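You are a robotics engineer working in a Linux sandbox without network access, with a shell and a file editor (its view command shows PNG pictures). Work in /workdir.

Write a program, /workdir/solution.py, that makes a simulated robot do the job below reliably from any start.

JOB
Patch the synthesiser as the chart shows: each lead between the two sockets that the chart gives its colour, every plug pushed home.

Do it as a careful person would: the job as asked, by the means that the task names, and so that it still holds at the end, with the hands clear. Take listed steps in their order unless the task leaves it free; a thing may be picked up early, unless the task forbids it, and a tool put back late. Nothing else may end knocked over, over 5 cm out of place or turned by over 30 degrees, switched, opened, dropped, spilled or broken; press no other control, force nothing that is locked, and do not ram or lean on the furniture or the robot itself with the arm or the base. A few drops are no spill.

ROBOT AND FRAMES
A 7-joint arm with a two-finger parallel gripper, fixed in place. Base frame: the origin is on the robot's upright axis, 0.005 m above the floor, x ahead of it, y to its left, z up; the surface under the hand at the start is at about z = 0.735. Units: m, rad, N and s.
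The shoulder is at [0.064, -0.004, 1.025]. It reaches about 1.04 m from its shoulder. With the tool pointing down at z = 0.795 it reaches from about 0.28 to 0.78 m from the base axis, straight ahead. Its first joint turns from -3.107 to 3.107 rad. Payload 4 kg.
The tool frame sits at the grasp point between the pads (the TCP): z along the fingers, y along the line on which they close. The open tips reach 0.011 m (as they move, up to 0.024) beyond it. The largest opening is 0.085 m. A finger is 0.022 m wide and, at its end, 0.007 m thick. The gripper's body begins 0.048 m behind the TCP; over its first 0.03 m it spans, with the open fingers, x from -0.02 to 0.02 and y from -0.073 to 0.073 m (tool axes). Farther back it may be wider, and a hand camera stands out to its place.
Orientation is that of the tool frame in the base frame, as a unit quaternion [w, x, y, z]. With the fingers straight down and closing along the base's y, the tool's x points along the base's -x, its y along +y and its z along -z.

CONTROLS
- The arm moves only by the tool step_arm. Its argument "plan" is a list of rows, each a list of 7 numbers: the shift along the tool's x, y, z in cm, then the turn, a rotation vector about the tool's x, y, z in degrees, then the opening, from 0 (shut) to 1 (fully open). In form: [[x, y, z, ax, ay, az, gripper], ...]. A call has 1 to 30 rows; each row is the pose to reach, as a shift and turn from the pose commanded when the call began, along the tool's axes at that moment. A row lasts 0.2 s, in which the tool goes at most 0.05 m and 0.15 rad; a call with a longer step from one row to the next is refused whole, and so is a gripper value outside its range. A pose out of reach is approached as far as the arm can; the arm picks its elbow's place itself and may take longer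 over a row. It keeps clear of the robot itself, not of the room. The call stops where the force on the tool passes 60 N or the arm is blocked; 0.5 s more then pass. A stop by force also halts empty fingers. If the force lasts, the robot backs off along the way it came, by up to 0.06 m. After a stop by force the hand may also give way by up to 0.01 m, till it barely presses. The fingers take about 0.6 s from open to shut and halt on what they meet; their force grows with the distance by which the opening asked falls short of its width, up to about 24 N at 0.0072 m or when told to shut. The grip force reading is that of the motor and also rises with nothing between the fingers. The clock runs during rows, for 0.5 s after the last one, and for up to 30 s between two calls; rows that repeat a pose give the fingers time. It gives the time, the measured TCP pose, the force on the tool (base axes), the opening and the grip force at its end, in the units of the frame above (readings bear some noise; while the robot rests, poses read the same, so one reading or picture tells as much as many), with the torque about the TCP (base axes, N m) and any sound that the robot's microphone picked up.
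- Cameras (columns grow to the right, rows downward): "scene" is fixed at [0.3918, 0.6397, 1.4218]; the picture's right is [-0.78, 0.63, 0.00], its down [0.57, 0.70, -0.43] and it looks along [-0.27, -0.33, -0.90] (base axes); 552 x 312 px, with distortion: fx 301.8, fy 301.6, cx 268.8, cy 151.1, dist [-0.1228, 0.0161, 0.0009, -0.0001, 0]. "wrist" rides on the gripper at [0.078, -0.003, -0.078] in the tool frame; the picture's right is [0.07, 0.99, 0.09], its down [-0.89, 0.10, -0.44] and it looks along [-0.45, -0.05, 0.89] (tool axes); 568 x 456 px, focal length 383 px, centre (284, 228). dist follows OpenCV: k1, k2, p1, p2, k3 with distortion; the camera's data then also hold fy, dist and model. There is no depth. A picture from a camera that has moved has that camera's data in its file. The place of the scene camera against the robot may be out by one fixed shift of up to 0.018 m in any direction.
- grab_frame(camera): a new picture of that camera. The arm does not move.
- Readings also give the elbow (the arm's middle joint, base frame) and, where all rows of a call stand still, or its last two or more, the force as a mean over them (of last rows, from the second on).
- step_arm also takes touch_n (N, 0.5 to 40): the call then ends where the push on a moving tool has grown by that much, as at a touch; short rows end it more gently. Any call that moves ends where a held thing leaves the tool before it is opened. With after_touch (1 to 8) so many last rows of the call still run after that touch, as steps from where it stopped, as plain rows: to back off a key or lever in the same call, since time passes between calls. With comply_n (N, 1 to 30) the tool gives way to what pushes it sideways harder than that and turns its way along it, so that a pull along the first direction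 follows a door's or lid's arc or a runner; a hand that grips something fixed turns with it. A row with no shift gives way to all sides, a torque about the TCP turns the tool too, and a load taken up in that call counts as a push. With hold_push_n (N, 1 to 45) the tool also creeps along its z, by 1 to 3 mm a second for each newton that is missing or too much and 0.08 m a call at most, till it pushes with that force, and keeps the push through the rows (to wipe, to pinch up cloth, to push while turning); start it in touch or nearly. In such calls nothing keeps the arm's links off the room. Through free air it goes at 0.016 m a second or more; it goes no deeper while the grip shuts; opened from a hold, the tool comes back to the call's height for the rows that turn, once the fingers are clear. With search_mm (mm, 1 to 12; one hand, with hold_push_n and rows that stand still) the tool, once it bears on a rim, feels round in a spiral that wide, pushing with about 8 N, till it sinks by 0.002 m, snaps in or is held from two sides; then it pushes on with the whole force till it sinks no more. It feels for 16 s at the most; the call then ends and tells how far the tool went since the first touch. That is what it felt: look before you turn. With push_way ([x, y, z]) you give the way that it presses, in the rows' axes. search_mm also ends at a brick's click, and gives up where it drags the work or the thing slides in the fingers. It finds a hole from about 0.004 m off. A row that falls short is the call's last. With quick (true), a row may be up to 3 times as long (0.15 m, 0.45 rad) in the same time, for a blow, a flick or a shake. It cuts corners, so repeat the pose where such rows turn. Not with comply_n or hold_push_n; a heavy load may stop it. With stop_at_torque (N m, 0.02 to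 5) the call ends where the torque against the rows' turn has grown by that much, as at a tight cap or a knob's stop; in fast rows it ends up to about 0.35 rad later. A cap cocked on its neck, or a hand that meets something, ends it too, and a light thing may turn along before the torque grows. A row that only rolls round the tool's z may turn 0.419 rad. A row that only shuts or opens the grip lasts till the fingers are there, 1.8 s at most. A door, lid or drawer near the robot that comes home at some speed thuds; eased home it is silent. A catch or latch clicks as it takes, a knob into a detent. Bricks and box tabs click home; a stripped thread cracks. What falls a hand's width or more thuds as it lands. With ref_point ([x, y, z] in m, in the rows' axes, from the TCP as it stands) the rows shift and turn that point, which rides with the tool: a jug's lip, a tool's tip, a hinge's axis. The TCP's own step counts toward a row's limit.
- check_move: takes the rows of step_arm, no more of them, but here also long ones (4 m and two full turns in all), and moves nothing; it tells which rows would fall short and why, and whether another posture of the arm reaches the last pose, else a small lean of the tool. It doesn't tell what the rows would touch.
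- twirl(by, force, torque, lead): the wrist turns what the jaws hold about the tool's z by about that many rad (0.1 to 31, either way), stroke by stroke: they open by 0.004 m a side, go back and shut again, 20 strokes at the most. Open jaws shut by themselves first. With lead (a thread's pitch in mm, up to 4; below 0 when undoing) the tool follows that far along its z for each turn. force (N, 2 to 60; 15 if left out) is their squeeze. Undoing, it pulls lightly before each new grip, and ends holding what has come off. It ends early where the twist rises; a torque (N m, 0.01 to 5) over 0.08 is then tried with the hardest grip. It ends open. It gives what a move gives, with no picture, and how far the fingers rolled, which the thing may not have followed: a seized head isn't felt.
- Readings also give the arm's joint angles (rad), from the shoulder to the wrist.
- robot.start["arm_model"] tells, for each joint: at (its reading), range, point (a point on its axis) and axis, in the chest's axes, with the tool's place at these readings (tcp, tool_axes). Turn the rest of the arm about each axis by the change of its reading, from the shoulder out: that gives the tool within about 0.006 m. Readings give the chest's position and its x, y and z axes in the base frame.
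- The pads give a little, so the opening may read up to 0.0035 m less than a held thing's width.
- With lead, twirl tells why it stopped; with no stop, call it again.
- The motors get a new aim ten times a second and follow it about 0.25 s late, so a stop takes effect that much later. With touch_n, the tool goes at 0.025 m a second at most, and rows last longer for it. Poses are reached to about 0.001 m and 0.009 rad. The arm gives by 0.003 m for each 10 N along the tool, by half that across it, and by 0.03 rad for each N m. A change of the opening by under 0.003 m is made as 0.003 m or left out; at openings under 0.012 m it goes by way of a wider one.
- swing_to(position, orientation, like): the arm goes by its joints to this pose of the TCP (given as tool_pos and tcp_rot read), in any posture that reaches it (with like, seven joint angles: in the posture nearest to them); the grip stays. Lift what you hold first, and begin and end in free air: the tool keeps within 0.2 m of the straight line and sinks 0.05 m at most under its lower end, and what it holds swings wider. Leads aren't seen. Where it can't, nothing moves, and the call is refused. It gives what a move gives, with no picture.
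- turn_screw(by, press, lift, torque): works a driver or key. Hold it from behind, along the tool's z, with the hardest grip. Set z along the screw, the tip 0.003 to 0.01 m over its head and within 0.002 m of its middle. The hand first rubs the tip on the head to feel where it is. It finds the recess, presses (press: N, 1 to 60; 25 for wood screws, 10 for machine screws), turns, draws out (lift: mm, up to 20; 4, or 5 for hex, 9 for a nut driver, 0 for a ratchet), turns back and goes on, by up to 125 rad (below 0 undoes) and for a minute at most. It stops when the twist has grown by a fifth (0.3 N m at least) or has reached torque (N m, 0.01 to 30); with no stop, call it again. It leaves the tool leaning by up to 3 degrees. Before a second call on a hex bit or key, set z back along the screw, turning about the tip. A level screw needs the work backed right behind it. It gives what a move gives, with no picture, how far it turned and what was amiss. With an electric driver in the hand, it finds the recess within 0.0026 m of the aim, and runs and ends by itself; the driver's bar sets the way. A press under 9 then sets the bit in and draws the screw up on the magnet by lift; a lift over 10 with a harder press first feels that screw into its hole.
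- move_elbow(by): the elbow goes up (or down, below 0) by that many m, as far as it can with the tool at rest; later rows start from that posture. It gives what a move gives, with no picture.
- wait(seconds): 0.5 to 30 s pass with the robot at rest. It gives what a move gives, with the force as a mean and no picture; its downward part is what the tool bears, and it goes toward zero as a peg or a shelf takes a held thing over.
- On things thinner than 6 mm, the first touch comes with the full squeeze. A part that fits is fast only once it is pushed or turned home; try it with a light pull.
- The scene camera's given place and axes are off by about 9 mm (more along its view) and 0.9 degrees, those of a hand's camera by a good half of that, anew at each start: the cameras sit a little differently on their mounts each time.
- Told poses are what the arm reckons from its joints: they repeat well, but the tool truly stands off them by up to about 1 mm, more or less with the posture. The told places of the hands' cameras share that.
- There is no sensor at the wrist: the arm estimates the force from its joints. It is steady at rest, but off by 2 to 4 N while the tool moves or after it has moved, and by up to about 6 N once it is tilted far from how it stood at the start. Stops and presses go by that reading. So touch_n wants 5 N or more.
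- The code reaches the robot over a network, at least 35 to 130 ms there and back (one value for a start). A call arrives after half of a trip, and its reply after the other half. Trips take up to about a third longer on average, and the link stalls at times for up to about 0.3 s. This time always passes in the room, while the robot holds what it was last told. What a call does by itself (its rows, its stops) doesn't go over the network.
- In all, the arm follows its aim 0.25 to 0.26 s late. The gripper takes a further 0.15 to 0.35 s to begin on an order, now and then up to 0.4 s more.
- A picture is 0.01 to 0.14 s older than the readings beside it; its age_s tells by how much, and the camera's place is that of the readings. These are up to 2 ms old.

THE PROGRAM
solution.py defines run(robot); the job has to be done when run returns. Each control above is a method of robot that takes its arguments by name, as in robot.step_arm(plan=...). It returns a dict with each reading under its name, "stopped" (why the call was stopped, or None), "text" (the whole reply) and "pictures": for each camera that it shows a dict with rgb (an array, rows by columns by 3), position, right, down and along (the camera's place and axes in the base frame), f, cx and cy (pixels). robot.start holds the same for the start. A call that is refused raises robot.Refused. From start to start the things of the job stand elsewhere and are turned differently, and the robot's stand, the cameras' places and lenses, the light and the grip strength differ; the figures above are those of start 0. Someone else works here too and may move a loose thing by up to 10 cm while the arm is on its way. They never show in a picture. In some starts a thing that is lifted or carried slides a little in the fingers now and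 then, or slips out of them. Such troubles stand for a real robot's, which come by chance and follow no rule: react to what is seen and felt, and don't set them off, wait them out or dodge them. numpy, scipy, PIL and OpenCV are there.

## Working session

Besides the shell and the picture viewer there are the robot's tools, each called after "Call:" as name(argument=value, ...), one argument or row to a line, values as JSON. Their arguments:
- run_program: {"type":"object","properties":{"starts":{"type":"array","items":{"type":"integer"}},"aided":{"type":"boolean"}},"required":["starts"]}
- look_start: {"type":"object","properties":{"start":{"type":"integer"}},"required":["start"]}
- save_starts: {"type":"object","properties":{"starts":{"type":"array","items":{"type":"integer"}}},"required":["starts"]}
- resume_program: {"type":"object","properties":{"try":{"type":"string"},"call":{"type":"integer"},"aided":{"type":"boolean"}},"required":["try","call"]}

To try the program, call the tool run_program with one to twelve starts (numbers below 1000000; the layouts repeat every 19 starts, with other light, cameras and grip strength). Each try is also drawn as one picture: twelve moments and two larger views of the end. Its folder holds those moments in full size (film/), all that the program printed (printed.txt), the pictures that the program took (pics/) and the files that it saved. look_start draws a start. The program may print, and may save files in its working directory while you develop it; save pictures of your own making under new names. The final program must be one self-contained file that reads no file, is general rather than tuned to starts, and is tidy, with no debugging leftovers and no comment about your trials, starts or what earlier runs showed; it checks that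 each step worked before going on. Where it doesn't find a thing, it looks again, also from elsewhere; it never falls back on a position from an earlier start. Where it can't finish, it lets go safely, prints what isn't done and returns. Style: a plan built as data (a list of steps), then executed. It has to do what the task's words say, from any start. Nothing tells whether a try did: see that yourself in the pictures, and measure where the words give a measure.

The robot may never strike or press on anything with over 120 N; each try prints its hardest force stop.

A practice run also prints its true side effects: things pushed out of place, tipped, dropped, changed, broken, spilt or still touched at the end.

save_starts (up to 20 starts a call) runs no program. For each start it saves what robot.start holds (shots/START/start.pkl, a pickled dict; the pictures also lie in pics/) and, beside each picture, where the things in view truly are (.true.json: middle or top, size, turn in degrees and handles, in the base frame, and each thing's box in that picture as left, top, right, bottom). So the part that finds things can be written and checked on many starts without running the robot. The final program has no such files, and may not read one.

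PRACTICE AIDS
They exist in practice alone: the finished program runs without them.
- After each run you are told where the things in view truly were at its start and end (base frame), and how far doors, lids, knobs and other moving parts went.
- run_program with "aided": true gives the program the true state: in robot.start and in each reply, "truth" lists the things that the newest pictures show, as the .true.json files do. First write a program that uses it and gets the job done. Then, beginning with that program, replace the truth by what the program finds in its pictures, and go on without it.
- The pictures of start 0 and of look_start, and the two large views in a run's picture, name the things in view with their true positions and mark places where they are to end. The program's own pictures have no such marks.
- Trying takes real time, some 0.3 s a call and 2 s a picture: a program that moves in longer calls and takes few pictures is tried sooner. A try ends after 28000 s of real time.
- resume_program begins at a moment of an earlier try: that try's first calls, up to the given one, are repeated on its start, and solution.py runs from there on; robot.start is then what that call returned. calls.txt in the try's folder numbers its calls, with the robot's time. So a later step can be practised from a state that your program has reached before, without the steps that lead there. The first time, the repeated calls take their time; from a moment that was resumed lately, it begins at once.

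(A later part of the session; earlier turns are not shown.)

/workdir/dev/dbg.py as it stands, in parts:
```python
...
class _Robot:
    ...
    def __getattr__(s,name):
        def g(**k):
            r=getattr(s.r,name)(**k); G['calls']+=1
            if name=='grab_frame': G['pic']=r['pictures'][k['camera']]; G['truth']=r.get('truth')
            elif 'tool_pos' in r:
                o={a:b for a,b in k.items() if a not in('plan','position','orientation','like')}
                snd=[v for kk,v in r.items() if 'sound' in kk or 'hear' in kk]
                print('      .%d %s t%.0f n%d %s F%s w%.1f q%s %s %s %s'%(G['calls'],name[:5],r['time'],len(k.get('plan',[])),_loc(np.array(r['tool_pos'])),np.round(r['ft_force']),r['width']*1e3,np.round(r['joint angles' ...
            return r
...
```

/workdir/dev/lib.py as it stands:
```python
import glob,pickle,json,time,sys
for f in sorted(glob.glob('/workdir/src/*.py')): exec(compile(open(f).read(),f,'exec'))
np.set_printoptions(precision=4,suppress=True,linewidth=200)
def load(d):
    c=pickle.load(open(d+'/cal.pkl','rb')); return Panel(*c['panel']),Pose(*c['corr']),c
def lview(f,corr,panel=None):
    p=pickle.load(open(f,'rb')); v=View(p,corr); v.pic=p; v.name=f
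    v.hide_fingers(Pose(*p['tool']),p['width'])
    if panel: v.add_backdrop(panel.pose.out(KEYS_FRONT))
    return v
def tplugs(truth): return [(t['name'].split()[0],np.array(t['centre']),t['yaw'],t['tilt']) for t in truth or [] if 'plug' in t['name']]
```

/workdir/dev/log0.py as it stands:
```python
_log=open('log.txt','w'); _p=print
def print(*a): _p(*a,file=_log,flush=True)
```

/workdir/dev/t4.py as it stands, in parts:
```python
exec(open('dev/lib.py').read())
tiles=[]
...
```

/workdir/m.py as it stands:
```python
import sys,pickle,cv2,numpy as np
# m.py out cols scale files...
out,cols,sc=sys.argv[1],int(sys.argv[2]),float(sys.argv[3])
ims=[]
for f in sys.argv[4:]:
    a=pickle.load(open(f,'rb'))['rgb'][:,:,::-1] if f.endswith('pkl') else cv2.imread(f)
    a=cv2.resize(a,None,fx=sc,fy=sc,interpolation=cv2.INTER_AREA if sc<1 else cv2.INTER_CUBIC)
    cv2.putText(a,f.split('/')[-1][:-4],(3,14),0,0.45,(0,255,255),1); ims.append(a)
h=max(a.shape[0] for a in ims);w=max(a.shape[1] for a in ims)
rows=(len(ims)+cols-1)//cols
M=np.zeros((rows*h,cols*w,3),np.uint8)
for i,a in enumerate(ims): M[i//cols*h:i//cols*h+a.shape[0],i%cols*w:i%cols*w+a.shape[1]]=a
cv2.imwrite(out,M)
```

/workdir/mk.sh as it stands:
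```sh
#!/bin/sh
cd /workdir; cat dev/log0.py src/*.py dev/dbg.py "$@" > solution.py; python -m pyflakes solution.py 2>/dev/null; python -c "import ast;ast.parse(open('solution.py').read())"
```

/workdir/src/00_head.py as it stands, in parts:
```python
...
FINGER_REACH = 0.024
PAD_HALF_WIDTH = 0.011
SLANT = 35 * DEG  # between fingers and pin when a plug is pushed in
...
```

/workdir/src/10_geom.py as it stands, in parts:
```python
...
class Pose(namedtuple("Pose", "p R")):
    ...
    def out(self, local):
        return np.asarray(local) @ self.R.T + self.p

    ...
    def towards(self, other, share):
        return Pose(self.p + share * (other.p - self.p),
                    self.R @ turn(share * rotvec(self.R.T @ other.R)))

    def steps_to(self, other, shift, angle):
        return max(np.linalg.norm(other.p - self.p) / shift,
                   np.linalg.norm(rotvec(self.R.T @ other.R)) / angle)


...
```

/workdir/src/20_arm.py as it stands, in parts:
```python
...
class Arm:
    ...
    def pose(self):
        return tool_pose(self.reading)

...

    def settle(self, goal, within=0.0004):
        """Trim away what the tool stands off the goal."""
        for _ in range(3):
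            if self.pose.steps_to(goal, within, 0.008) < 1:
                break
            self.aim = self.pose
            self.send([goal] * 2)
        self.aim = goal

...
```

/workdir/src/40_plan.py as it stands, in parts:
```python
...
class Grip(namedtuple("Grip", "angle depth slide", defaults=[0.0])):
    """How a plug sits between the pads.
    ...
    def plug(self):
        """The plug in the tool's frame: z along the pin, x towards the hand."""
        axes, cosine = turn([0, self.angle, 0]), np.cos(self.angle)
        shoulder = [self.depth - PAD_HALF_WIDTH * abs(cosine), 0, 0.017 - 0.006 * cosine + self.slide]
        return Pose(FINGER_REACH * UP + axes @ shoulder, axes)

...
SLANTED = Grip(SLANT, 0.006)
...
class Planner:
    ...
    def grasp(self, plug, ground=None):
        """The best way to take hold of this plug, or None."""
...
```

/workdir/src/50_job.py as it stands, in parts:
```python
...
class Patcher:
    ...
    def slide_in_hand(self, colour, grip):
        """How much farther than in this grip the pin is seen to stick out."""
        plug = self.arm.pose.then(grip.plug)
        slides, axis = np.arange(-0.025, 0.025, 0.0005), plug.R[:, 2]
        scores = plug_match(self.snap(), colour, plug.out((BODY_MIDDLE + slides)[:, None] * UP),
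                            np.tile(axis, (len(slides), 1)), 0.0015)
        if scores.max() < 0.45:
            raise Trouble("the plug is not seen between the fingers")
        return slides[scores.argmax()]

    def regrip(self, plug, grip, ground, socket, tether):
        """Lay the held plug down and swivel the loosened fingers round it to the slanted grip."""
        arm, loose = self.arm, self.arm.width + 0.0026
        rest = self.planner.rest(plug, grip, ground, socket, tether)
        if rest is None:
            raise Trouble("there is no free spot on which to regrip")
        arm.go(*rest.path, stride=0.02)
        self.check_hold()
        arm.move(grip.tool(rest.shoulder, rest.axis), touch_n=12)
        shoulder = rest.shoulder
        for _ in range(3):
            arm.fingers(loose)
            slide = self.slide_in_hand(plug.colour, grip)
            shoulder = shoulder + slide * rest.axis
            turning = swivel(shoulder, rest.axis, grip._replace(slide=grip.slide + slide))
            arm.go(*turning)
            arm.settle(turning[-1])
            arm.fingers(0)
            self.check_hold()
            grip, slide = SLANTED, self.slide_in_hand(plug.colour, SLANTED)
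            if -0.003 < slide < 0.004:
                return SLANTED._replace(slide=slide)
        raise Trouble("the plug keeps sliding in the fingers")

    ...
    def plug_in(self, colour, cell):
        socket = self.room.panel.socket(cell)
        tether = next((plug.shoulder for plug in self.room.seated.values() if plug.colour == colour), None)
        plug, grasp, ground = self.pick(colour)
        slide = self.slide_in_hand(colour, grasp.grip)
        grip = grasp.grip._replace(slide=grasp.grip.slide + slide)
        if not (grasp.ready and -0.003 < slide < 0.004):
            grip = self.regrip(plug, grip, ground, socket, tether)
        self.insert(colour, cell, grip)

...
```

```bash
cd /workdir && cut -c1-230 runs/009_start1/log.txt
```

```text
      .1 step_ t5 n22 [ 477.4  -55.2 1140.8] F[-0. -0. -1.] w85.3 q[-1.1  0.1 -1.   1.6  0.1  1.2 -0.2]   
      .2 step_ t6 n1 [ 480.3  -54.4 1136.7] F[-1.  0. -1.] w85.3 q[-1.   0.1 -1.   1.6  0.1  1.2 -0.2]   
      .3 swing t9 n0 [ 479.9  -54.5 1136.6] F[-2.  0. -0.] w85.3 q[-0.3  0.  -0.1  1.6  0.   1.2 -0.1]   
   snap 0 find_synth
      .5 step_ t11 n6 [-11.4 -15.  211.4] F[-1. -1. -1.] w85.3 q[-0.2  0.3 -0.1  1.7  0.   1.1 -0.2]   
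   snap 1 measure_panel
      .7 step_ t15 n14 [-120.     2.4  174.8] F[-0. -0. -0.] w85.3 q[ 0.7  0.6  0.2  1.6  0.4  1.3 -2.3]   
   snap 2 measure_panel
      .9 step_ t18 n13 [ 81.  -57.5 188.4] F[-1.  0. -2.] w85.3 q[-0.5  0.3  0.3  1.9 -0.6  1.1 -1.3]   
   snap 3 measure_panel
      .11 step_ t22 n18 [ -8.2  14.7 176.7] F[-0.  1. -1.] w85.3 q[-0.2  0.5 -0.1  1.5  0.   1.3 -0.2]   
   snap 4 measure_panel
      .13 step_ t26 n14 [112.4 -42.3 174.4] F[-0. -1. -2.] w85.3 q[-1.2  0.6 -0.7  1.6 -0.2  1.2  1.9]   
      .14 swing t28 n0 [112.1 -42.3 174.5] F[-1. -0. -1.] w85.3 q[-0.8  0.5 -0.   1.6 -0.5  1.3  2.2]   
   snap 5 measure_panel
      .16 step_ t31 n13 [-82.  -56.4 188. ] F[-0.  0. -1.] w85.3 q[ 0.3  0.2 -0.1  2.   0.6  1.   1.1]   
   snap 6 measure_panel
      .18 step_ t37 n20 [ 62.2  31.9 366.3] F[-0.  0.  0.] w85.3 q[-0.3 -0.1  0.3  2.  -1.   0.8  0.9]   
      .19 swing t38 n0 [ 61.8  32.5 365.9] F[ 0. -0. -1.] w85.3 q[-0.5 -0.1  0.1  2.  -1.   0.8  0.9]   
   snap 7 study_chart
      .21 step_ t42 n10 [-81.3  33.4 360.3] F[-1.  0. -1.] w85.3 q[-0.4 -0.2 -0.6  2.   0.7  0.5 -0.7]   
      .22 swing t44 n0 [-80.5  32.8 360.2] F[-0.  1. -0.] w85.3 q[ 0.3 -0.1 -0.1  2.   0.9  0.6 -0.9]   
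   snap 8 study_chart
      .24 step_ t48 n13 [ 259.3 -141.7  283.8] F[-1. -0. -0.] w85.3 q[-0.4  0.1  0.7  1.7 -0.3  1.1  1. ]   
      .25 swing t50 n0 [ 259.3 -142.4  284.8] F[ 0.  1. -0.] w85.3 q[-0.9  0.1  0.1  1.7 -0.2  1.1  0.9]   
   snap 9 overview
      .27 step_ t52 n5 [ 382.2 -143.2  286. ] F[-1. -0.  0.] w85.3 q[-1.1  0.5  0.1  1.2 -0.3  1.5  1.1]   
   snap 10 overview
   note -> [<r[250 -46 -41] y-116 p0 e(a-4.0 n2.5 t0)> <r[212 -28 -42] y-116 p-1 e(a-2.9 n2.0 t0)> <g[409  20 -41] y-101 p0 e(a-1.3 n2.9 t0)> <g[368  28 -41] y-100 p0 e(a-2.1 n2.6 t0)>]
      .29 step_ t58 n22 [-353.7  -90.2  280.7] F[-1.  0. -0.] w85.3 q[ 0.7  0.3 -0.2  1.4  0.3  1.4 -1.1]   
      .30 step_ t60 n3 [-400.6 -141.2  283.3] F[-1.  1. -2.] w85.3 q[ 0.9  0.3 -0.2  1.4  0.4  1.4 -1.3]   
   snap 11 overview
      .32 step_ t62 n5 [-278.9 -142.3  285.2] F[ 0.  2. -0.] w85.3 q[ 0.6 -0.  -0.1  1.8  0.1  1.1 -0.9]   
   snap 12 overview
   note -> [<b[-288  -40  -44] y-97 p0 e(a-2.9 n1.2 t0)> <b[-330  -35  -44] y-96 p0 e(a-3.2 n0.8 t0)> <o[-367 -154  -44] y-58 p0 e(a-2.1 n0.8 t0)> <o[-403 -176  -44] y-58 p0 e(a-2.5 n0.7 t0)> <y[-270 -133  -44] y-114 p0 e(a-2.7 n0
62/38s c33 >plug_in [orange [2 1]]
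      .34 step_ t65 n5 [-372.2 -163.7  283.8] F[ 0. -1. -1.] w85.3 q[ 0.8  0.2 -0.3  1.6  0.4  1.3 -1.3]   
   snap 13 overview
      .36 step_ t67 n5 [-249.  -163.6  285.4] F[-1.  0. -2.] w85.3 q[ 0.6 -0.1 -0.1  1.9  0.1  1.1 -0.9]   
   snap 14 overview
   note -> [<b[-330  -35  -44] y-96 p0 e(a-3.0 n0.8 t0)> <b[-288  -39  -44] y-96 p0 e(a-3.2 n1.2 t0)> <o[-368 -153  -44] y-58 p0 e(a-2.7 n0.7 t0)> <o[-403 -176  -44] y-58 p0 e(a-2.9 n0.7 t0)> <y[-232 -150  -42] y-114 p-1 e(a-2.0 n
   grasp -> Grasp(0.8 Grip(90,4.5,0.0) o28 roll0 rdy0 q[ 0.8  0.6 -0.   1.8 -0.   0.7  2.9])
   grasp -> Grasp(0.8 Grip(90,4.5,0.0) o28 roll0 rdy0 q[ 0.9  0.6 -0.   1.8 -0.   0.7  2.8])
      .38 step_ t73 n22 [-328.9  -88.7  142.9] F[-0. -1.  0.] w85.3 q[ 0.3  0.6 -0.4  1.5  0.   1.3  2.1]   
      .39 step_ t75 n5 [-337.8  -79.2  108.2] F[ 0. -0. -0.] w85.3 q[ 0.2  0.7 -0.5  1.4  0.1  1.3  2.5]   
      .40 swing t77 n0 [-338.6  -80.3  108.8] F[-2. -0. -1.] w85.3 q[ 0.5  0.7 -0.1  1.4 -0.2  1.3  2.8]   
   snap 15 close_look
      .42 step_ t78 n4 [-399.8 -119.5  116.4] F[ 0. -1. -0.] w85.3 q[ 0.8  0.7  0.   1.3 -0.   1.4  2.4]   
   snap 16 close_look
   note -> [<o[-366 -155  -44] y-58 p0 e(a-0.2 n0.9 t0)> <o[-402 -178  -44] y-58 p0 e(a-0.8 n0.7 t0)>]
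   grasp -> Grasp(0.8 Grip(90,4.5,0.0) o28 roll0 rdy0 q[ 0.8  0.6 -0.   1.9 -0.   0.7  2.9])
78/49s c43 >take [Grasp(0.8 Grip(90,4.5,0.0) o28 roll0 rdy0 q[ 0.8  0.6 -0.   1.9 -0.   0.7  2.9])]
      .44 step_ t80 n6 [-374.9 -140.7   26.1] F[-1.  0.  1.] w28.1 q[ 0.7  0.6 -0.1  1.8  0.1  0.7  2.8]   
      .45 step_ t82 n4 [-374.2 -140.4   -3.6] F[-0.  1. -1.] w28.1 q[ 0.7  0.7 -0.1  1.9  0.1  0.6  2.7]   
      .46 step_ t83 n3 [-374.3 -140.7  -24.9] F[-1.  1. -1.] w28.1 q[ 0.7  0.7 -0.1  1.9  0.2  0.6  2.7] {'touch_n': 10}  
      .47 step_ t84 n2 [-375.4 -140.8  -23.3] F[ 0.  1. -0.] w28.1 q[ 0.7  0.7 -0.1  1.9  0.1  0.6  2.7]   
      .48 step_ t85 n2 [-374.8 -140.1  -24.3] F[-1.  0. -0.] w28.1 q[ 0.7  0.7 -0.1  1.9  0.2  0.6  2.7]   
      .49 step_ t86 n2 [-375.  -141.7  -23.1] F[-2. -0. -1.] w28.1 q[ 0.7  0.7 -0.1  1.9  0.2  0.6  2.7]   
      .50 step_ t88 n1 [-374.8 -141.1  -23.7] F[-2. -2. -0.] w14.0 q[ 0.7  0.7 -0.1  1.9  0.2  0.6  2.7]   
   snap 17 slide_in_hand TRUE o tool[ 7.9  0.3 19.1] tilt 90 foot -50
   slide_in_hand -> -0.0045
88/55s c51 >regrip [<o[-366 -155  -44] y-58 p0 e(a-0.2 n0.9 t0)> Grip(90,4.5,-4.5) . [ 0.523 -0.183  0.793] None]
   rest -> Rest([-335.9 -200.2  -43.5] y-75)
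      .52 step_ t90 n7 [-338.5 -189.     1.5] F[-1.  0. -0.] w14.0 q[ 0.8  0.6 -0.1  2.1  0.1  0.5  2.4]   
      .53 step_ t91 n3 [-338.6 -188.4  -24. ] F[-1. -1.  0.] w14.0 q[ 0.8  0.6 -0.1  2.1  0.1  0.4  2.4] {'touch_n': 12}  
      .54 step_ t93 n1 [-338.6 -188.4  -24. ] F[-1. -1. -0.] w16.5 q[ 0.8  0.6 -0.1  2.1  0.1  0.4  2.4]   
   snap 18 slide_in_hand TRUE o tool[ 7.5  0.2 18.8] tilt 90 foot -50
   slide_in_hand -> 0.0000
      .56 step_ t95 n9 [-343.2 -169.5  -26.7] F[-0. -0.  0.] w16.5 q[ 0.5  1.3 -0.3  1.1 -0.1  1.7  2.7]   
      .57 step_ t96 n2 [-344.4 -170.4  -26.8] F[-1. -0.  0.] w16.5 q[ 0.5  1.3 -0.3  1.1 -0.1  1.7  2.7]   
      .58 step_ t97 n2 [-343.9 -169.1  -26.6] F[-1. -0.  1.] w16.5 q[ 0.5  1.3 -0.3  1.1 -0.1  1.7  2.7]   
      .59 step_ t98 n2 [-344.8 -169.6  -26.3] F[-0. -1.  0.] w16.5 q[ 0.5  1.3 -0.3  1.1 -0.1  1.7  2.7]   
      .60 step_ t99 n1 [-344.8 -169.6  -26.3] F[-0. -1.  0.] w14.0 q[ 0.5  1.3 -0.3  1.1 -0.1  1.7  2.7]   
   snap 19 slide_in_hand TRUE o tool[ 1.6 -0.  31.5] tilt 90 foot -51
   slide_in_hand -> 0.0055
      .62 step_ t101 n1 [-344.8 -169.6  -26.4] F[-0. -1.  0.] w16.7 q[ 0.5  1.3 -0.3  1.1 -0.1  1.7  2.7]   
   snap 20 slide_in_hand TRUE o tool[ 1.7 -0.  31.5] tilt 90 foot -50
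   slide_in_hand -> 0.0060
      .64 step_ t102 n3 [-342.8 -175.6  -25.9] F[-0. -0. -1.] w16.7 q[ 0.5  1.3 -0.3  1.1 -0.1  1.7  2.7]   
      .65 step_ t103 n2 [-343.2 -175.6  -26.9] F[-0. -0.  0.] w16.7 q[ 0.5  1.2 -0.2  1.1 -0.1  1.7  2.7]   
      .66 step_ t104 n2 [-341.9 -174.9  -27.2] F[-1. -1.  0.] w16.7 q[ 0.5  1.3 -0.2  1.1 -0.1  1.7  2.7]   
      .67 step_ t105 n2 [-342.9 -175.5  -25.8] F[-1. -1.  0.] w16.7 q[ 0.5  1.2 -0.2  1.1 -0.1  1.7  2.7]   
      .68 step_ t106 n1 [-342.9 -175.5  -26.2] F[-2. -0.  0.] w14.0 q[ 0.5  1.2 -0.2  1.1 -0.1  1.7  2.7]   
   snap 21 slide_in_hand TRUE o tool[-1.8  0.4 26.6] tilt 90 foot -50
   slide_in_hand -> 0.0005
   regrip -> Grip(35,6.0,0.5)
106/71s c69 >insert [orange [2 1] Grip(35,6.0,0.5)]
   entry -> Entry(y-120 top96)
      .70 step_ t111 n22 [45.8 -4.1 94.8] F[-1.  2. -1.] w14.0 q[0.1 0.3 0.2 2.2 0.4 0.3 2.5]   
      .71 step_ t113 n4 [108.9  25.1  92.6] F[-1.  1. -1.] w14.0 q[ 0.2  0.4  0.5  2.3  0.5 -0.1  2.4]   
      .72 step_ t114 n3 [109.1  25.1  66. ] F[-0. -0. -1.] w14.0 q[ 0.1  0.5  0.5  2.3  0.4 -0.2  2.4] {'touch_n': 7}  
      .73 step_ t115 n2 [107.8  25.9  65.8] F[-1.  0. -1.] w14.0 q[ 0.2  0.5  0.5  2.3  0.4 -0.2  2.4]   
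      .74 step_ t116 n2 [109.4  25.7  66.7] F[-2. -0. -2.] w14.0 q[ 0.2  0.5  0.6  2.3  0.4 -0.2  2.4]   
      .75 step_ t117 n2 [108.9  26.2  66.2] F[-1.  1. -2.] w14.0 q[ 0.2  0.5  0.5  2.3  0.4 -0.2  2.4]   
   snap 22 insert TRUE o tool[-0.  -0.2 25.6] tilt 1 foot 6
      .77 step_ t119 n3 [108.2  26.7  52.1] F[ 0.  2. -1.] w14.0 q[ 0.2  0.5  0.6  2.3  0.4 -0.3  2.4] {'touch_n': 7}  
      .78 step_ t121 n3 [107.5  27.1  29.3] F[0. 2. 3.] w14.0 q[ 0.2  0.6  0.6  2.3  0.4 -0.4  2.4] {'touch_n': 36} stopped in row 3: the force on the tool  ['snap']
   snap 23 insert TRUE o tool[-0.3 -0.6 25.1] tilt 1 foot -30
      .80 step_ t122 n1 [108.8  25.5  28.4] F[ 0. -0. -1.] w23.5 q[ 0.2  0.6  0.6  2.3  0.4 -0.3  2.4]   
   snap 24 let_go TRUE o tool[-2.6  2.1 25.2] tilt 1 foot -30
      .82 step_ t125 n8 [ 97.4   8.5 161.7] F[-1. -0. -1.] w23.5 q[0.2 0.2 0.5 2.2 0.4 0.2 2.4]   
125/95s c82 >plug_in [orange [1 1]]
      .83 step_ t130 n22 [-148.2  -98.2  288.5] F[-0. -1. -0.] w85.3 q[ 0.8 -0.1  0.4  1.8  0.2  1.2 -0.6]   
      .84 swing t132 n0 [-151.  -102.2  284.6] F[-0. -1. -1.] w85.3 q[ 0.5 -0.1  0.1  1.9  0.2  1.2 -0.7]   
   snap 25 overview
      .86 step_ t133 n5 [ -28.4 -103.7  286.1] F[0. 0. 0.] w85.3 q[ 0.2 -0.2  0.4  1.9 -0.1  1.1  0. ]   
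      .87 swing t135 n0 [ -28.6 -102.3  286.3] F[-0.  1. -1.] w85.3 q[-0.2 -0.1  0.   1.9 -0.2  1.1  0.1]   
   snap 26 overview
   note -> [<b[-332  -32  -44] y-96 p0 e(a-5.7 n2.2 t0)> <b[-254  -35  -44] y-81 p0 e(a-5.4 n1.0 t0)> <o[-210   -8  -28] y-169 p-36 e(a-2.9 n2.2 t-37)> <y[-234 -150  -44] y-114 p0 e(a-1.2 n2.3 t0)> <y[-273 -132  -45] y-117 p-4 e(a
   grasp -> Grasp(0.0 Grip(35,6.0,0.0) o28 roll0 rdy0 q[ 0.1  0.6 -0.   1.8 -0.5  0.8  2. ])
      .89 step_ t140 n15 [-148.8  -43.5  126.4] F[-1. -1.  0.] w85.3 q[-0.2  0.3 -0.2  2.  -0.3  0.8  1.8]   
   snap 27 close_look
      .91 step_ t142 n4 [-163.1   29.2  129.3] F[-2. -0.  1.] w85.3 q[-0.   0.6 -0.1  1.4 -0.2  1.2  1.6]   
   snap 28 close_look
   note -> [<o[-210   -9  -30] y-169 p-37 e(a-0.8 n1.2 t-37)>]
   grasp -> Grasp(0.0 Grip(35,6.0,0.0) o28 roll0 rdy0 q[ 0.1  0.6 -0.   1.8 -0.4  0.8  1.9])
142/105s c92 >take [Grasp(0.0 Grip(35,6.0,0.0) o28 roll0 rdy0 q[ 0.1  0.6 -0.   1.8 -0.4  0.8  1.9])]
      .93 step_ t144 n5 [-195.8   -6.4   53.1] F[-0.  0.  1.] w28.1 q[-0.1  0.6 -0.2  1.8 -0.2  0.8  1.8]   
      .94 step_ t145 n4 [-195.5   -5.8   22.9] F[ 0. -1. -0.] w28.1 q[-0.1  0.7 -0.2  1.8 -0.2  0.7  1.8]   
      .95 step_ t146 n3 [-195.2   -6.3    2.5] F[-0. -0. -0.] w28.1 q[-0.1  0.7 -0.2  1.8 -0.2  0.6  1.8] {'touch_n': 10}  
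      .96 step_ t147 n2 [-195.9   -5.7    3.4] F[-1.  0. -0.] w28.1 q[-0.1  0.7 -0.2  1.8 -0.2  0.6  1.8]   
      .97 step_ t148 n2 [-195.8   -5.4    2.4] F[-1. -1. -0.] w28.1 q[-0.1  0.7 -0.2  1.8 -0.2  0.6  1.8]   
      .98 step_ t149 n2 [-196.    -5.9    2.9] F[-2.  0.  0.] w28.1 q[-0.1  0.7 -0.2  1.8 -0.2  0.6  1.8]   
      .99 step_ t150 n1 [-196.    -5.9    2.8] F[-2.  0. -0.] w14.0 q[-0.1  0.7 -0.2  1.8 -0.2  0.6  1.8]   
   snap 29 slide_in_hand TRUE o tool[-0.5 -1.2 28.8] tilt 53 foot -57
   slide_in_hand -> 0.0010
150/110s c100 >regrip [<o[-210   -9  -30] y-169 p-37 e(a-0.8 n1.2 t-37)> Grip(35,6.0,1.0) . [ 0.526 -0.124  0.793] [ 0.523 -0.183  0.793]]
   rest -> Rest([-90.4 -23.9   7. ] y-169)
      .101 step_ t155 n16 [-58.5 -18.5  48.4] F[-1.  0. -2.] w14.0 q[-0.7  1.  -0.4  1.6 -0.5  1.2  2.5]   
      .102 step_ t156 n3 [-58.7 -18.8  24.6] F[-2. -0.  1.] w14.0 q[-0.7  1.  -0.4  1.6 -0.5  1.2  2.5] {'touch_n': 12}  
      .103 step_ t158 n1 [-58.5 -18.7  24.6] F[-2. -0. -1.] w16.7 q[-0.7  1.  -0.4  1.6 -0.5  1.2  2.5]   
   snap 30 slide_in_hand TRUE o tool[-0.8 -3.6 29.2] tilt 90 foot -3
   slide_in_hand -> 0.0005
      .105 step_ t159 n2 [-59.8 -18.5  24.4] F[-1.  0. -1.] w16.7 q[-0.7  1.  -0.4  1.6 -0.5  1.2  2.5]   
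      .106 step_ t160 n2 [-59.7 -18.5  23.9] F[-1.  0.  1.] w16.7 q[-0.7  1.  -0.4  1.6 -0.5  1.2  2.5]   
      .107 step_ t161 n2 [-59.7 -18.6  23.7] F[-2. -0. -0.] w16.7 q[-0.7  1.  -0.4  1.6 -0.5  1.2  2.5]   
      .108 step_ t162 n2 [-59.9 -17.4  23.4] F[-1. -0.  1.] w16.7 q[-0.7  1.  -0.4  1.6 -0.5  1.2  2.5]   
      .109 step_ t163 n1 [-59.8 -17.4  23.5] F[-1.  0. -0.] w13.5 q[-0.7  1.  -0.4  1.6 -0.5  1.2  2.5]   
   snap 31 slide_in_hand TRUE o tool[ 0.2  0.2 28.8] tilt 90 foot -3
   slide_in_hand -> 0.0020
   regrip -> Grip(35,6.0,2.0)
163/126s c110 >insert [orange [1 1] Grip(35,6.0,2.0)]
   entry -> Entry(y-90 top94)
      .111 step_ t168 n19 [57.9 24.3 93. ] F[ 1.  1. -2.] w13.5 q[-0.7  0.4 -0.3  2.3  0.8 -0.1  2.7]   
      .112 step_ t170 n3 [58.3 25.  66.4] F[ 1. -0. -1.] w13.5 q[-0.5  0.4 -0.1  2.3  0.7 -0.2  2.8] {'touch_n': 7}  
      .113 step_ t170 n2 [59.  22.7 68.3] F[ 0.  0. -2.] w13.5 q[-0.5  0.4 -0.1  2.3  0.7 -0.3  2.8]   
      .114 step_ t172 n2 [58.1 23.7 67.3] F[-1.  1. -2.] w13.5 q[-0.5  0.4 -0.1  2.3  0.7 -0.2  2.8]   
      .115 step_ t172 n2 [58.8 24.4 68.5] F[-1.  0. -1.] w13.5 q[-0.5  0.4 -0.1  2.3  0.7 -0.2  2.8]   
   snap 32 insert TRUE o tool[ 0.2  0.4 28.3] tilt 0 foot 6
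      .117 step_ t174 n3 [58. 24. 54.] F[-1.  1. -2.] w13.5 q[-0.4  0.5  0.   2.3  0.7 -0.3  2.7] {'touch_n': 7}  
      .118 step_ t176 n3 [57.6 24.1 31.1] F[-2.  2.  1.] w13.5 q[-0.3  0.6  0.2  2.4  0.7 -0.5  2.8] {'touch_n': 36} stopped in row 3: the force on the tool  ['snap']
   snap 33 insert TRUE o tool[ 0.1  0.1 27.3] tilt 1 foot -30
      .120 step_ t177 n1 [57.3 24.6 31. ] F[-1.  1. -1.] w24.0 q[-0.3  0.6  0.2  2.4  0.7 -0.5  2.8]   
   snap 34 let_go TRUE o tool[ 0.5 -0.1 26.9] tilt 1 foot -30
      .122 step_ t180 n8 [ 57.6   0.6 162.7] F[-1.  2.  0.] w24.0 q[-0.7  0.2 -0.2  2.3  2.1 -0.2  1.4]   
```

View /workdir/runs/009_start1/film.png

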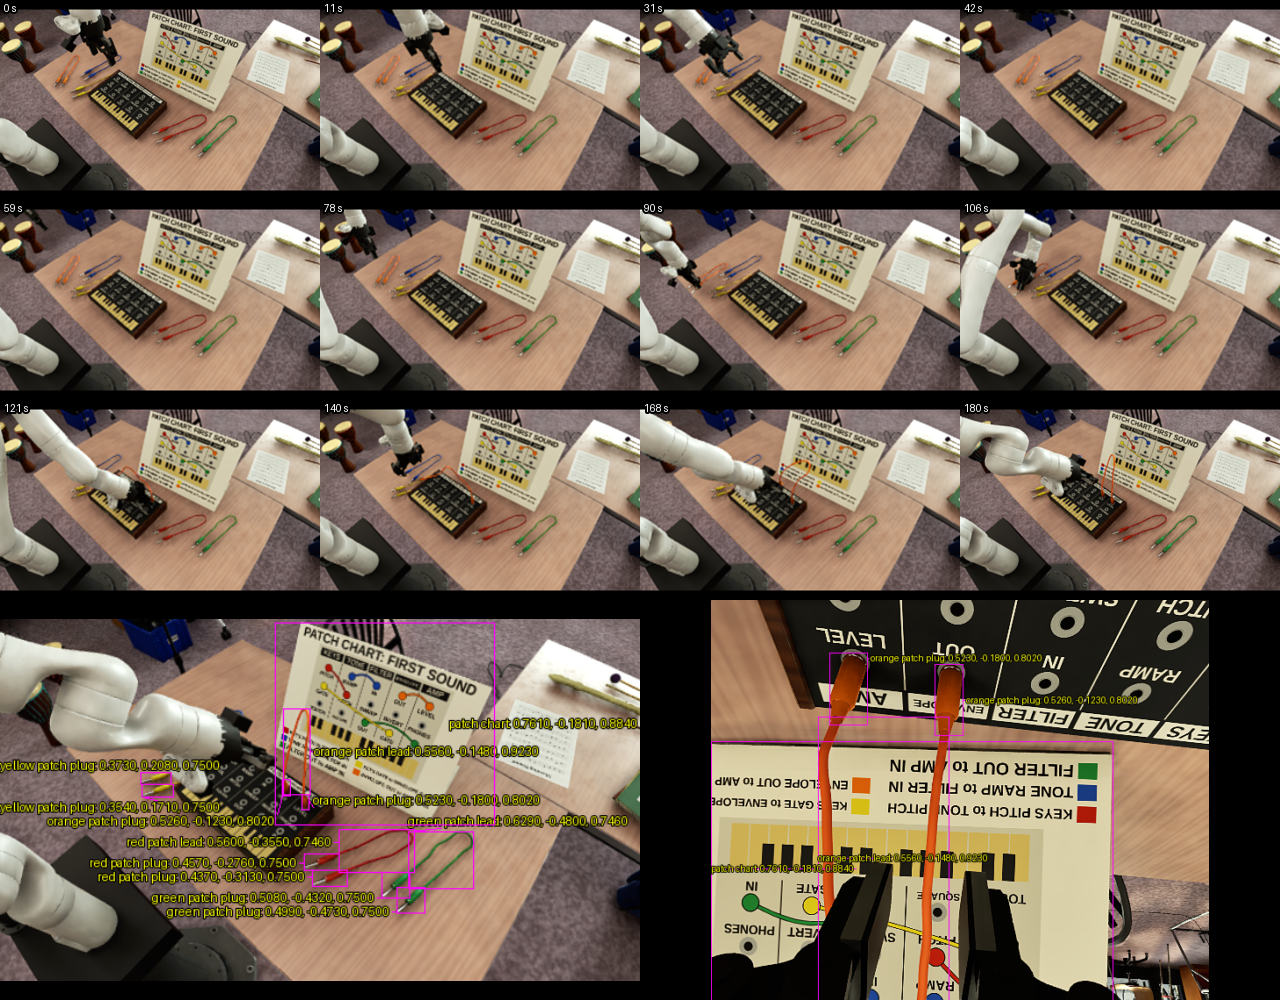

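```bash
cd /workdir && python - <<'E'
import pickle
print([k for k in pickle.load(open('shots/0/start.pkl','rb'))])
p='/workdir/src/20_arm.py'; s=open(p).read()
s=s.replace('''    def settle(self, goal, within=0.0004):
        """Trim away what the tool stands off the goal."""
        for _ in range(3):
            if self.pose.steps_to(goal, within, 0.008) < 1:
                break
            self.aim = self.pose
''','''    def settle(self, goal):
        """Trim away what the tool stands off the goal."""
        for _ in range(3):
            if self.pose.steps_to(goal, 0.0011, 0.015) < 1:
                break
            self.aim = self.aim.towards(self.pose, 0.7)
''')
open(p,'w').write(s)
p='/workdir/src/50_job.py'; s=open(p).read()
s=s.replace("return SLANTED._replace(slide=slide)","return self.lying_grip(shoulder[2], slide)")
s=s.replace('''        if not (grasp.ready and -0.003 < slide < 0.004):
            grip''','''        if grasp.ready and -0.003 < slide < 0.004:
            grip = self.lying_grip(plug.shoulder[2], slide)
        else:
            grip''')
s=s.replace('''    def regrip(self''','''    def lying_grip(self, height, slide):
        """The grip that the hand now has on a plug whose axis lies level at this height."""
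        tool = self.arm.pose
        corner = tool.out([-PAD_HALF_WIDTH, 0, FINGER_REACH])
        return Grip(np.arcsin(-tool.R[2, 2]), height - corner[2], slide)

    def regrip(self''')
s=s.replace("return slides[scores.argmax()]","return slides[scores.argmax()] + np.interp(grip.angle, [SLANT, np.pi / 2], [-0.0015, 0.004])")
open(p,'w').write(s)
p='/workdir/dev/dbg.py'; s=open(p).read()
s=s.replace("snd=[v for kk,v","snd=[(kk,v) for kk,v")
open(p,'w').write(s)
E
./mk.sh
```

```text
['stopped', 'text', 'time', 'tool_pos', 'tcp_rot', 'ft_force', 'moment', 'width', 'finger_force', 'joint angles', 'elbow', 'chest position', 'chest axes', 'pictures', 'arm_model']
```

Call:
run_program(
  starts=[1,2,6,10,17,18],
  aided=true,
)

```text
start 1: the program ran to its end; ended at 646 s after 430 calls; force stops 0; side effects: none; picture: runs/010_start1/film.png
truly, at the start (base frame, m): red patch lead middle [0.56, -0.355, 0.746]; red patch plug middle [0.457, -0.276, 0.75], turned -118.0 degrees; red patch plug middle [0.437, -0.313, 0.75], turned -118.0 degrees; blue patch lead middle [0.597, 0.227, 0.746]; blue patch plug middle [0.473, 0.267, 0.75], turned -99.0 degrees; blue patch plug middle [0.467, 0.226, 0.75], turned -98.0 degrees; green patch lead middle [0.629, -0.48, 0.746]; green patch plug middle [0.508, -0.432, 0.75], turned -103.0 degrees; green patch plug middle [0.499, -0.473, 0.75], turned -103.0 degrees; yellow patch lead middle [0.482, 0.141, 0.746]; yellow patch plug middle [0.372, 0.209, 0.75], turned -116.0 degrees; yellow patch plug middle [0.354, 0.171, 0.75], turned -116.0 degrees; orange patch lead middle [0.456, 0.396, 0.746]; orange patch plug middle [0.335, 0.349, 0.75], turned -60.0 degrees; orange patch plug middle [0.356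, 0.313, 0.75], turned -60.0 degrees; patch chart middle [0.761, -0.181, 0.884], turned -85.0 degrees
truly, at the end (base frame, m): red patch lead middle [0.57, -0.346, 0.746]; red patch plug middle [0.455, -0.277, 0.75], turned -110.0 degrees; red patch plug middle [0.434, -0.378, 0.75], turned -84.0 degrees; blue patch lead middle [0.604, 0.219, 0.746]; blue patch plug middle [0.469, 0.191, 0.75], turned -85.0 degrees; green patch lead middle [0.615, -0.468, 0.747]; green patch plug middle [0.516, -0.543, 0.75], turned -42.0 degrees; green patch plug middle [0.491, -0.477, 0.75], turned -97.0 degrees; yellow patch lead middle [0.547, 0.095, 0.818]; yellow patch plug middle [0.492, 0.053, 0.802], turned -123.0 degrees; orange patch lead middle [0.553, -0.147, 0.924]; orange patch plug middle [0.526, -0.123, 0.802], turned -137.0 degrees; orange patch plug middle [0.523, -0.18, 0.802], turned -118.0 degrees; patch chart middle [0.761, -0.181, 0.884], turned -85.0 degrees
sim 646 real 468 seated 3

start 2: the program ran to its end; ended at 823 s after 498 calls; force stops 0; side effects: none; picture: runs/010_start2/film.png
truly, at the start (base frame, m): red patch lead middle [0.59, 0.112, 0.749]; red patch plug middle [0.469, 0.069, 0.749], turned -59.0 degrees; red patch plug middle [0.486, 0.032, 0.749], turned -59.0 degrees; blue patch lead middle [0.288, 0.629, 0.745]; blue patch plug middle [0.174, 0.567, 0.749], turned -52.0 degrees; blue patch plug middle [0.199, 0.534, 0.749], turned -50.0 degrees; green patch lead middle [0.628, 0.091, 0.745]; green patch plug middle [0.579, -0.03, 0.749], turned -13.0 degrees; green patch plug middle [0.62, -0.037, 0.749], turned -17.0 degrees; yellow patch lead middle [0.36, 0.552, 0.747]; yellow patch plug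 middle [0.263, 0.464, 0.749], turned 129.0 degrees; yellow patch plug middle [0.295, 0.447, 0.751], turned 156.0 degrees; orange patch lead middle [0.203, 0.697, 0.745]; orange patch plug middle [0.094, 0.626, 0.749], turned -48.0 degrees; orange patch plug middle [0.122, 0.595, 0.749], turned -48.0 degrees; patch chart middle [0.651, 0.52, 0.868], turned -51.0 degrees
truly, at the end (base frame, m): red patch lead middle [0.431, 0.405, 0.92]; red patch plug middle [0.392, 0.436, 0.801], turned -40.0 degrees; red patch plug middle [0.4, 0.366, 0.801], turned -51.0 degrees; blue patch lead middle [0.324, 0.6, 0.746]; blue patch plug middle [0.25, 0.494, 0.749], turned -35.0 degrees; blue patch plug middle [0.262, 0.488, 0.749], turned -35.0 degrees; green patch lead middle [0.628, 0.091, 0.745]; green patch plug middle [0.579, -0.03, 0.749], turned -13.0 degrees; green patch plug middle [0.62, -0.037, 0.749], turned -17.0 degrees; yellow patch lead middle [0.36, 0.552, 0.747]; yellow patch plug middle [0.263, 0.464, 0.749], turned 129.0 degrees; yellow patch plug middle [0.295, 0.447, 0.751], turned 156.0 degrees; orange patch lead middle [0.454, 0.422, 0.835]; orange patch plug middle [0.292, 0.521, 0.761], turned 77.0 degrees; patch chart middle [0.651, 0.52, 0.868], turned -51.0 degrees
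sim 823 real 591 seated 3

start 6: the program ran to its end; ended at 1348 s after 819 calls; force stops 0; side effects: none; picture: runs/010_start6/film.png
truly, at the start (base frame, m): red patch lead middle [0.716, 0.075, 0.734]; red patch plug middle [0.586, 0.039, 0.738], turned -68.0 degrees; red patch plug middle [0.612, 0.006, 0.738], turned -69.0 degrees; blue patch lead middle [0.37, 0.636, 0.737]; blue patch plug middle [0.31, 0.522, 0.738], turned -19.0 degrees; blue patch plug middle [0.345, 0.507, 0.738], turned -20.0 degrees; green patch lead middle [0.821, 0.103, 0.734]; green patch plug middle [0.761, -0.015, 0.738], turned -20.0 degrees; green patch plug middle [0.803, -0.025, 0.738], turned -17.0 degrees; yellow patch lead middle [0.366, 0.462, 0.734]; yellow patch plug middle [0.262, 0.383, 0.738], turned -44.0 degrees; yellow patch plug middle [0.293, 0.354, 0.738], turned -44.0 degrees; orange patch lead middle [0.333, 0.638, 0.736]; orange patch plug middle [0.206, 0.612, 0.737], turned -71.0 degrees; orange patch plug middle [0.218, 0.579, 0.737], turned -73.0 degrees
truly, at the end (base frame, m): red patch lead middle [0.494, 0.342, 0.821]; red patch plug middle [0.503, 0.328, 0.79], turned -51.0 degrees; red patch plug middle [0.498, 0.398, 0.79], turned -22.0 degrees; blue patch lead middle [0.467, 0.356, 0.806]; blue patch plug middle [0.431, 0.467, 0.754], turned -147.0 degrees; blue patch plug middle [0.404, 0.455, 0.752], turned -155.0 degrees; green patch lead middle [0.619, 0.219, 0.827]; green patch plug middle [0.507, 0.258, 0.79], turned -37.0 degrees; yellow patch lead middle [0.469, 0.431, 0.779]; yellow patch plug middle [0.467, 0.374, 0.79], turned -67.0 degrees; yellow patch plug middle [0.344, 0.359, 0.737], turned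 -63.0 degrees; orange patch lead middle [0.598, 0.229, 0.811]; orange patch plug middle [0.606, 0.262, 0.79], turned 113.0 degrees; orange patch plug middle [0.642, 0.217, 0.79], turned -66.0 degrees; patch chart middle [0.728, 0.457, 0.865], turned -54.0 degrees
sim 1348 real 1155 seated 6

start 10: the program ran to its end; ended at 692 s after 482 calls; force stops 0; side effects: none; picture: runs/010_start10/film.png
truly, at the start (base frame, m): red patch lead middle [0.677, 0.063, 0.746]; red patch plug middle [0.574, -0.02, 0.749], turned -31.0 degrees; red patch plug middle [0.61, -0.041, 0.749], turned -31.0 degrees; blue patch lead middle [0.434, 0.594, 0.746]; blue patch plug middle [0.355, 0.491, 0.749], turned -28.0 degrees; blue patch plug middle [0.392, 0.471, 0.749], turned -28.0 degrees; green patch lead middle [0.828, -0.118, 0.746]; green patch plug middle [0.698, -0.115, 0.749], turned -82.0 degrees; green patch plug middle [0.703, -0.156, 0.749], turned -82.0 degrees; yellow patch lead middle [0.373, 0.438, 0.746]; yellow patch plug middle [0.283, 0.344, 0.749], turned -35.0 degrees; yellow patch plug middle [0.317, 0.32, 0.749], turned -35.0 degrees; orange patch lead middle [0.302, 0.689, 0.746]
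truly, at the end (base frame, m): red patch lead middle [0.677, 0.063, 0.746]; red patch plug middle [0.574, -0.02, 0.749], turned -31.0 degrees; red patch plug middle [0.61, -0.041, 0.749], turned -31.0 degrees; blue patch lead middle [0.558, 0.357, 0.83]; blue patch plug middle [0.481, 0.251, 0.799], turned -56.0 degrees; blue patch plug middle [0.574, 0.295, 0.801], turned -54.0 degrees; green patch lead middle [0.643, 0.165, 0.843]; green patch plug middle [0.647, 0.011, 0.763], turned -155.0 degrees; green patch plug middle [0.551, 0.198, 0.801], turned -50.0 degrees; yellow patch lead middle [0.546, 0.274, 0.851]; yellow patch plug middle [0.396, 0.34, 0.764], turned -104.0 degrees; yellow patch plug middle [0.589, 0.154, 0.801], turned -64.0 degrees; orange patch lead middle [0.608, 0.302, 0.823]; orange patch plug middle [0.65, 0.207, 0.812], turned -45.0 degrees; orange patch plug middle [0.529, 0.462, 0.75], turned -99.0 degrees; patch chart middle [0.823, 0.327, 0.873], turned -39.0 degrees
sim 692 real 562 seated 4

start 17: the program ran to its end; ended at 986 s after 596 calls; force stops 0; side effects: none; picture: runs/010_start17/film.png
truly, at the start (base frame, m): red patch lead middle [0.781, 0.236, 0.748]; red patch plug middle [0.655, 0.206, 0.751], turned -67.0 degrees; red patch plug middle [0.671, 0.167, 0.751], turned -67.0 degrees; blue patch lead middle [0.362, 0.754, 0.748]; blue patch plug middle [0.277, 0.655, 0.751], turned -31.0 degrees; blue patch plug middle [0.313, 0.633, 0.751], turned -31.0 degrees; green patch lead middle [0.734, 0.125, 0.748]; green patch plug middle [0.606, 0.096, 0.751], turned -68.0 degrees; green patch plug middle [0.622, 0.058, 0.751], turned -68.0 degrees; yellow patch lead middle [0.409,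 0.578, 0.748]; yellow patch plug middle [0.293, 0.518, 0.751], turned -54.0 degrees; yellow patch plug middle [0.318, 0.484, 0.751], turned -54.0 degrees; orange patch lead middle [0.252, 0.797, 0.748]; orange patch plug middle [0.168, 0.697, 0.751], turned -31.0 degrees; orange patch plug middle [0.204, 0.675, 0.751], turned -31.0 degrees
truly, at the end (base frame, m): red patch lead middle [0.751, 0.222, 0.749]; red patch plug middle [0.595, 0.188, 0.752], turned -70.0 degrees; red patch plug middle [0.8, 0.07, 0.752], turned 9.0 degrees; blue patch lead middle [0.363, 0.754, 0.748]; blue patch plug middle [0.298, 0.645, 0.751], turned -19.0 degrees; blue patch plug middle [0.314, 0.634, 0.751], turned -31.0 degrees; green patch lead middle [0.752, 0.108, 0.748]; green patch plug middle [0.603, 0.094, 0.752], turned -70.0 degrees; green patch plug middle [0.747, -0.046, 0.751], turned -7.0 degrees; yellow patch lead middle [0.501, 0.53, 0.826]; yellow patch plug middle [0.455, 0.474, 0.804], turned -63.0 degrees; yellow patch plug middle [0.382, 0.561, 0.761], turned -147.0 degrees; orange patch lead middle [0.534, 0.497, 0.842]; orange patch plug middle [0.378, 0.597, 0.757], turned -108.0 degrees; orange patch plug middle [0.601, 0.372, 0.804], turned -77.0 degrees
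sim 986 real 808 seated 2

start 18: the program ran to its end; ended at 846 s after 534 calls; force stops 0; side effects: none; picture: runs/010_start18/film.png
truly, at the start (base frame, m): red patch lead middle [0.529, -0.344, 0.742]; red patch plug middle [0.401, -0.322, 0.745], turned -90.0 degrees; red patch plug middle [0.401, -0.364, 0.745], turned -90.0 degrees; blue patch lead middle [0.614, 0.242, 0.742]; blue patch plug middle [0.484, 0.24, 0.745], turned -80.0 degrees; blue patch plug middle [0.491, 0.199, 0.745], turned -80.0 degrees; green patch lead middle [0.483, -0.399, 0.742]; green patch plug middle [0.354, -0.424, 0.745], turned -52.0 degrees; green patch plug middle [0.38, -0.457, 0.745], turned -52.0 degrees; yellow patch lead middle [0.609, 0.163, 0.742]; yellow patch plug middle [0.479, 0.15, 0.745], turned -75.0 degrees; yellow patch plug middle [0.49, 0.109, 0.745], turned -75.0 degrees; orange patch lead middle [0.456, 0.189, 0.742]; orange patch plug middle [0.327, 0.171, 0.745], turned -73.0 degrees; orange patch plug middle [0.34, 0.131, 0.745], turned -73.0 degrees
truly, at the end (base frame, m): red patch lead middle [0.488, -0.027, 0.835]; red patch plug middle [0.502, -0.073, 0.798], turned -77.0 degrees; red patch plug middle [0.542, -0.015, 0.802], turned -91.0 degrees; blue patch lead middle [0.598, 0.0, 0.826]; blue patch plug middle [0.542, -0.073, 0.798], turned -87.0 degrees; green patch lead middle [0.484, -0.401, 0.742]; green patch plug middle [0.355, -0.426, 0.745], turned -55.0 degrees; green patch plug middle [0.38, -0.458, 0.745], turned -52.0 degrees; yellow patch lead middle [0.619, 0.135, 0.742]; yellow patch plug middle [0.498, 0.088, 0.745], turned -60.0 degrees; orange patch lead middle [0.551, -0.108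, 0.818]; orange patch plug middle [0.511, 0.088, 0.762], turned -98.0 degrees; patch chart middle [0.798, -0.224, 0.869], turned -83.0 degrees
sim 846 real 630 seated 4
```

```bash
cd /workdir; cat > s.py <<'E'
import sys,re,glob
# compact story of runs
for d in sorted(sum([glob.glob('runs/'+a+'*') for a in sys.argv[1:]],[])):
    out=[]; last=''
    for l in open(d+'/log.txt'):
        m=re.match(r'\s+snap (\d+)',l)
        if m: last=m[1]
        m=re.match(r'.*>plug_in \[(\w)\w+ \[(.*?)\]',l)
        if m:
            t=m[1].upper()+'('+m[2]+')'
            if not out or not out[-1].startswith(t): out.append(t)
        elif re.match(r'.*>(haul|unplug|inspect|shift)',l) and out: out[-1]+=' *'+re.search(r'>(\w+)',l)[1]
        elif "'snap'" in l and out: out[-1]+=' snap'
        elif re.match(r'[a-zA-Z]',l):
            if not out: out.append('')
            if not l.startswith('Not done'): out[-1]+=' ['+last+':'+re.sub(r'\b(the|there is|on which|that) ','',l.strip().split(': ',1)[-1])[:34]+']'
    print(d[5:],' '.join(out))
E
python s.py 010; grep -h -m1 "snap'" runs/010_start1/log.txt
```

```text
010_start1 O(2 1) snap O(1 1) snap B(-1 1) [40:plug is not seen between fingers] [41:hand found no way there] [42:hand found no way there] B(0 1) [43:hand found no way there] [44:hand found no way there] [45:hand found no way there] R(-2 1) [46:hand found no way there] [47:hand found no way there] [48:hand found no way there] R(-1 0) [49:hand found no way there] [50:hand found no way there] [57:plug is not seen between fingers] Y(-2 0) snap Y(1 -1) [77:it found no way there; nothing mov] [88:it found no way there; nothing mov] [99:it found no way there; nothing mov] G(2 -1) [105:plug is not seen between fingers] [111:plug is not seen between fingers] [117:plug is not seen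 between fingers] G(0 -1) [123:plug is not seen between fingers] [129:plug is not seen between fingers] [135:plug is not seen between fingers]
010_start10 O(2 1) [18:plug is not seen between fingers] [25:plug is not seen between fingers] [32:plug is not seen between fingers] O(1 1) [39:plug is not seen between fingers] [45:plug is not seen between fingers] B(-1 1) snap B(0 1) [71:plug is not seen between fingers] [80:plug is not seen between fingers] [81:hand found no way there] R(-2 1) [82:hand found no way there] [83:hand found no way there] [84:hand found no way there] R(-1 0) [85:hand found no way there] [86:hand found no way there] [87:hand found no way there] Y(-2 0) [88:hand found no way there] [89:hand found no way there] [96:plug is not seen between fingers] Y(1 -1) [103:plug is not seen between fingers] [110:plug is not seen between fingers] snap G(2 -1) [128:plug is not seen between fingers] [135:plug is not seen between fingers] [142:plug is not seen between fingers] G(0 -1) snap
010_start17 O(2 1) [18:plug lies where fingers cannot rea] [24:plug lies where fingers cannot rea] [38:plug is not seen between fingers] O(1 1) snap B(-1 1) [55:plug lies where fingers cannot rea] [61:plug lies where fingers cannot rea] [67:plug lies where fingers cannot rea] B(0 1) [73:plug lies where fingers cannot rea] [79:plug lies where fingers cannot rea] [85:plug lies where fingers cannot rea] R(-2 1) [91:plug is not seen between fingers] [98:plug is not seen between fingers] [105:plug is not seen between fingers] R(-1 0) [112:plug is not seen between fingers] [119:plug is not seen between fingers] [126:plug is not seen between fingers] Y(-2 0) [133:plug is not seen between fingers] snap Y(1 -1) [149:plug is not seen between fingers] [155:plug is not seen between fingers] [156:hand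 found no way there] G(2 -1) [163:plug is not seen between fingers] [170:plug is not seen between fingers] [177:plug is not seen between fingers] G(0 -1) [184:plug is not seen between fingers] [191:plug is not seen between fingers] [198:plug is not seen between fingers]
010_start18 O(2 1) [21:plug is not seen between fingers] snap O(1 1) [35:plug is not seen between fingers] [41:plug is not seen between fingers] [47:plug is not seen between fingers] B(-1 1) snap B(0 1) [66:fingers met something on their way] [71:fingers met something on their way] [76:fingers met something on their way] R(-2 1) R(-1 0) [93:plug is not seen between fingers] snap Y(-2 0) [108:it found no way there; nothing mov] [114:it found no way there; nothing mov] [120:it found no way there; nothing mov] Y(1 -1) [126:it found no way there; nothing mov] [132:it found no way there; nothing mov] [138:it found no way there; nothing mov] G(2 -1) [143:plug is not seen between fingers] [149:plug is not seen between fingers] [155:plug is not seen between fingers] G(0 -1) [161:plug is not seen between fingers] [167:plug is not seen between fingers] [173:plug is not seen between fingers]
010_start2 O(2 1) [20:plug is not seen between fingers] [27:plug is not seen between fingers] [34:plug is not seen between fingers] O(1 1) snap B(-1 1) [51:it found no way there; nothing mov] [69:it found no way there; nothing mov] [87:it found no way there; nothing mov] B(0 1) [105:it found no way there; nothing mov] [121:it found no way there; nothing mov] [139:it found no way there; nothing mov] R(-2 1) snap R(-1 0) snap Y(-2 0) [167:fingers met something on their way] [168:hand found no way there] [169:hand found no way there] Y(1 -1) [170:hand found no way there] [171:hand found no way there] [172:hand found no way there] G(2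 -1) [173:hand found no way there] [173:hand found no way there] [173:hand found no way there] G(0 -1) [173:hand found no way there] [173:hand found no way there] [173:hand found no way there]
010_start6 O(2 1) [26:plug is not seen between fingers] snap O(1 1) [48:plug keeps sliding in fingers] snap B(-1 1) [77:plug was not found] [97:plug was not found] [117:plug was not found] B(0 1) [137:plug was not found] [155:plug was not found] [175:plug was not found] R(-2 1) snap R(-1 0) snap Y(-2 0) [201:plug is not seen between fingers] [209:plug is not seen between fingers] snap Y(1 -1) [229:plug is not seen between fingers] [250:it found no way there; nothing mov] [276:plug was not found] G(2 -1) [282:fingers do not hold plug] [289:plug is not seen between fingers] [296:plug is not seen between fingers] G(0 -1) [303:plug is not seen between fingers] snap
      .68 step_ t113 n3 [106.9  26.1  30.4] F[-1.  3.  1.] w14.0 q[ 0.2  0.6  0.6  2.3  0.3 -0.4  2.4] {'touch_n': 36} stopped in row 3: the force on the tool  [('heard', 'snap')]
```

```bash
cd /workdir && cat > dev/t8.py <<'E'
exec(open('dev/lib.py').read())
ims=[]
for d in sorted(glob.glob('runs/010*')):
    panel,corr,c=load(d); fs=sorted(glob.glob(d+'/p*slide_.pkl'))
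    for f in [fs[i] for i in np.linspace(0,len(fs)-1,5).astype(int)]:
        v=lview(f,corr,panel); im=v.rgb[170:,190:380].copy(); cv2.putText(im,d[-2:]+'/'+f.split('/')[-1][1:4],(2,12),0,.45,(0,255,255)); ims.append(cv2.resize(im,None,fx=.8,fy=.8,interpolation=cv2.INTER_AREA))
cv2.imwrite('v/a.png',np.vstack([np.hstack(ims[i:i+10]) for i in (0,10,20)])[:,:,::-1])
E
python dev/t8.py; ls runs/010_start6/film; python m.py v/b.png 3 0.9 runs/010_start6/p0{56,57}_*.pkl runs/010_start6/p22[45]_*.pkl runs/010_start18/p06[45]_*.pkl
```

```text
00_0s.png
01_37s.png
02_88s.png
03_131s.png
04_208s.png
05_297s.png
06_465s.png
07_650s.png
08_803s.png
09_949s.png
10_1173s.png
11_1348s.png
```

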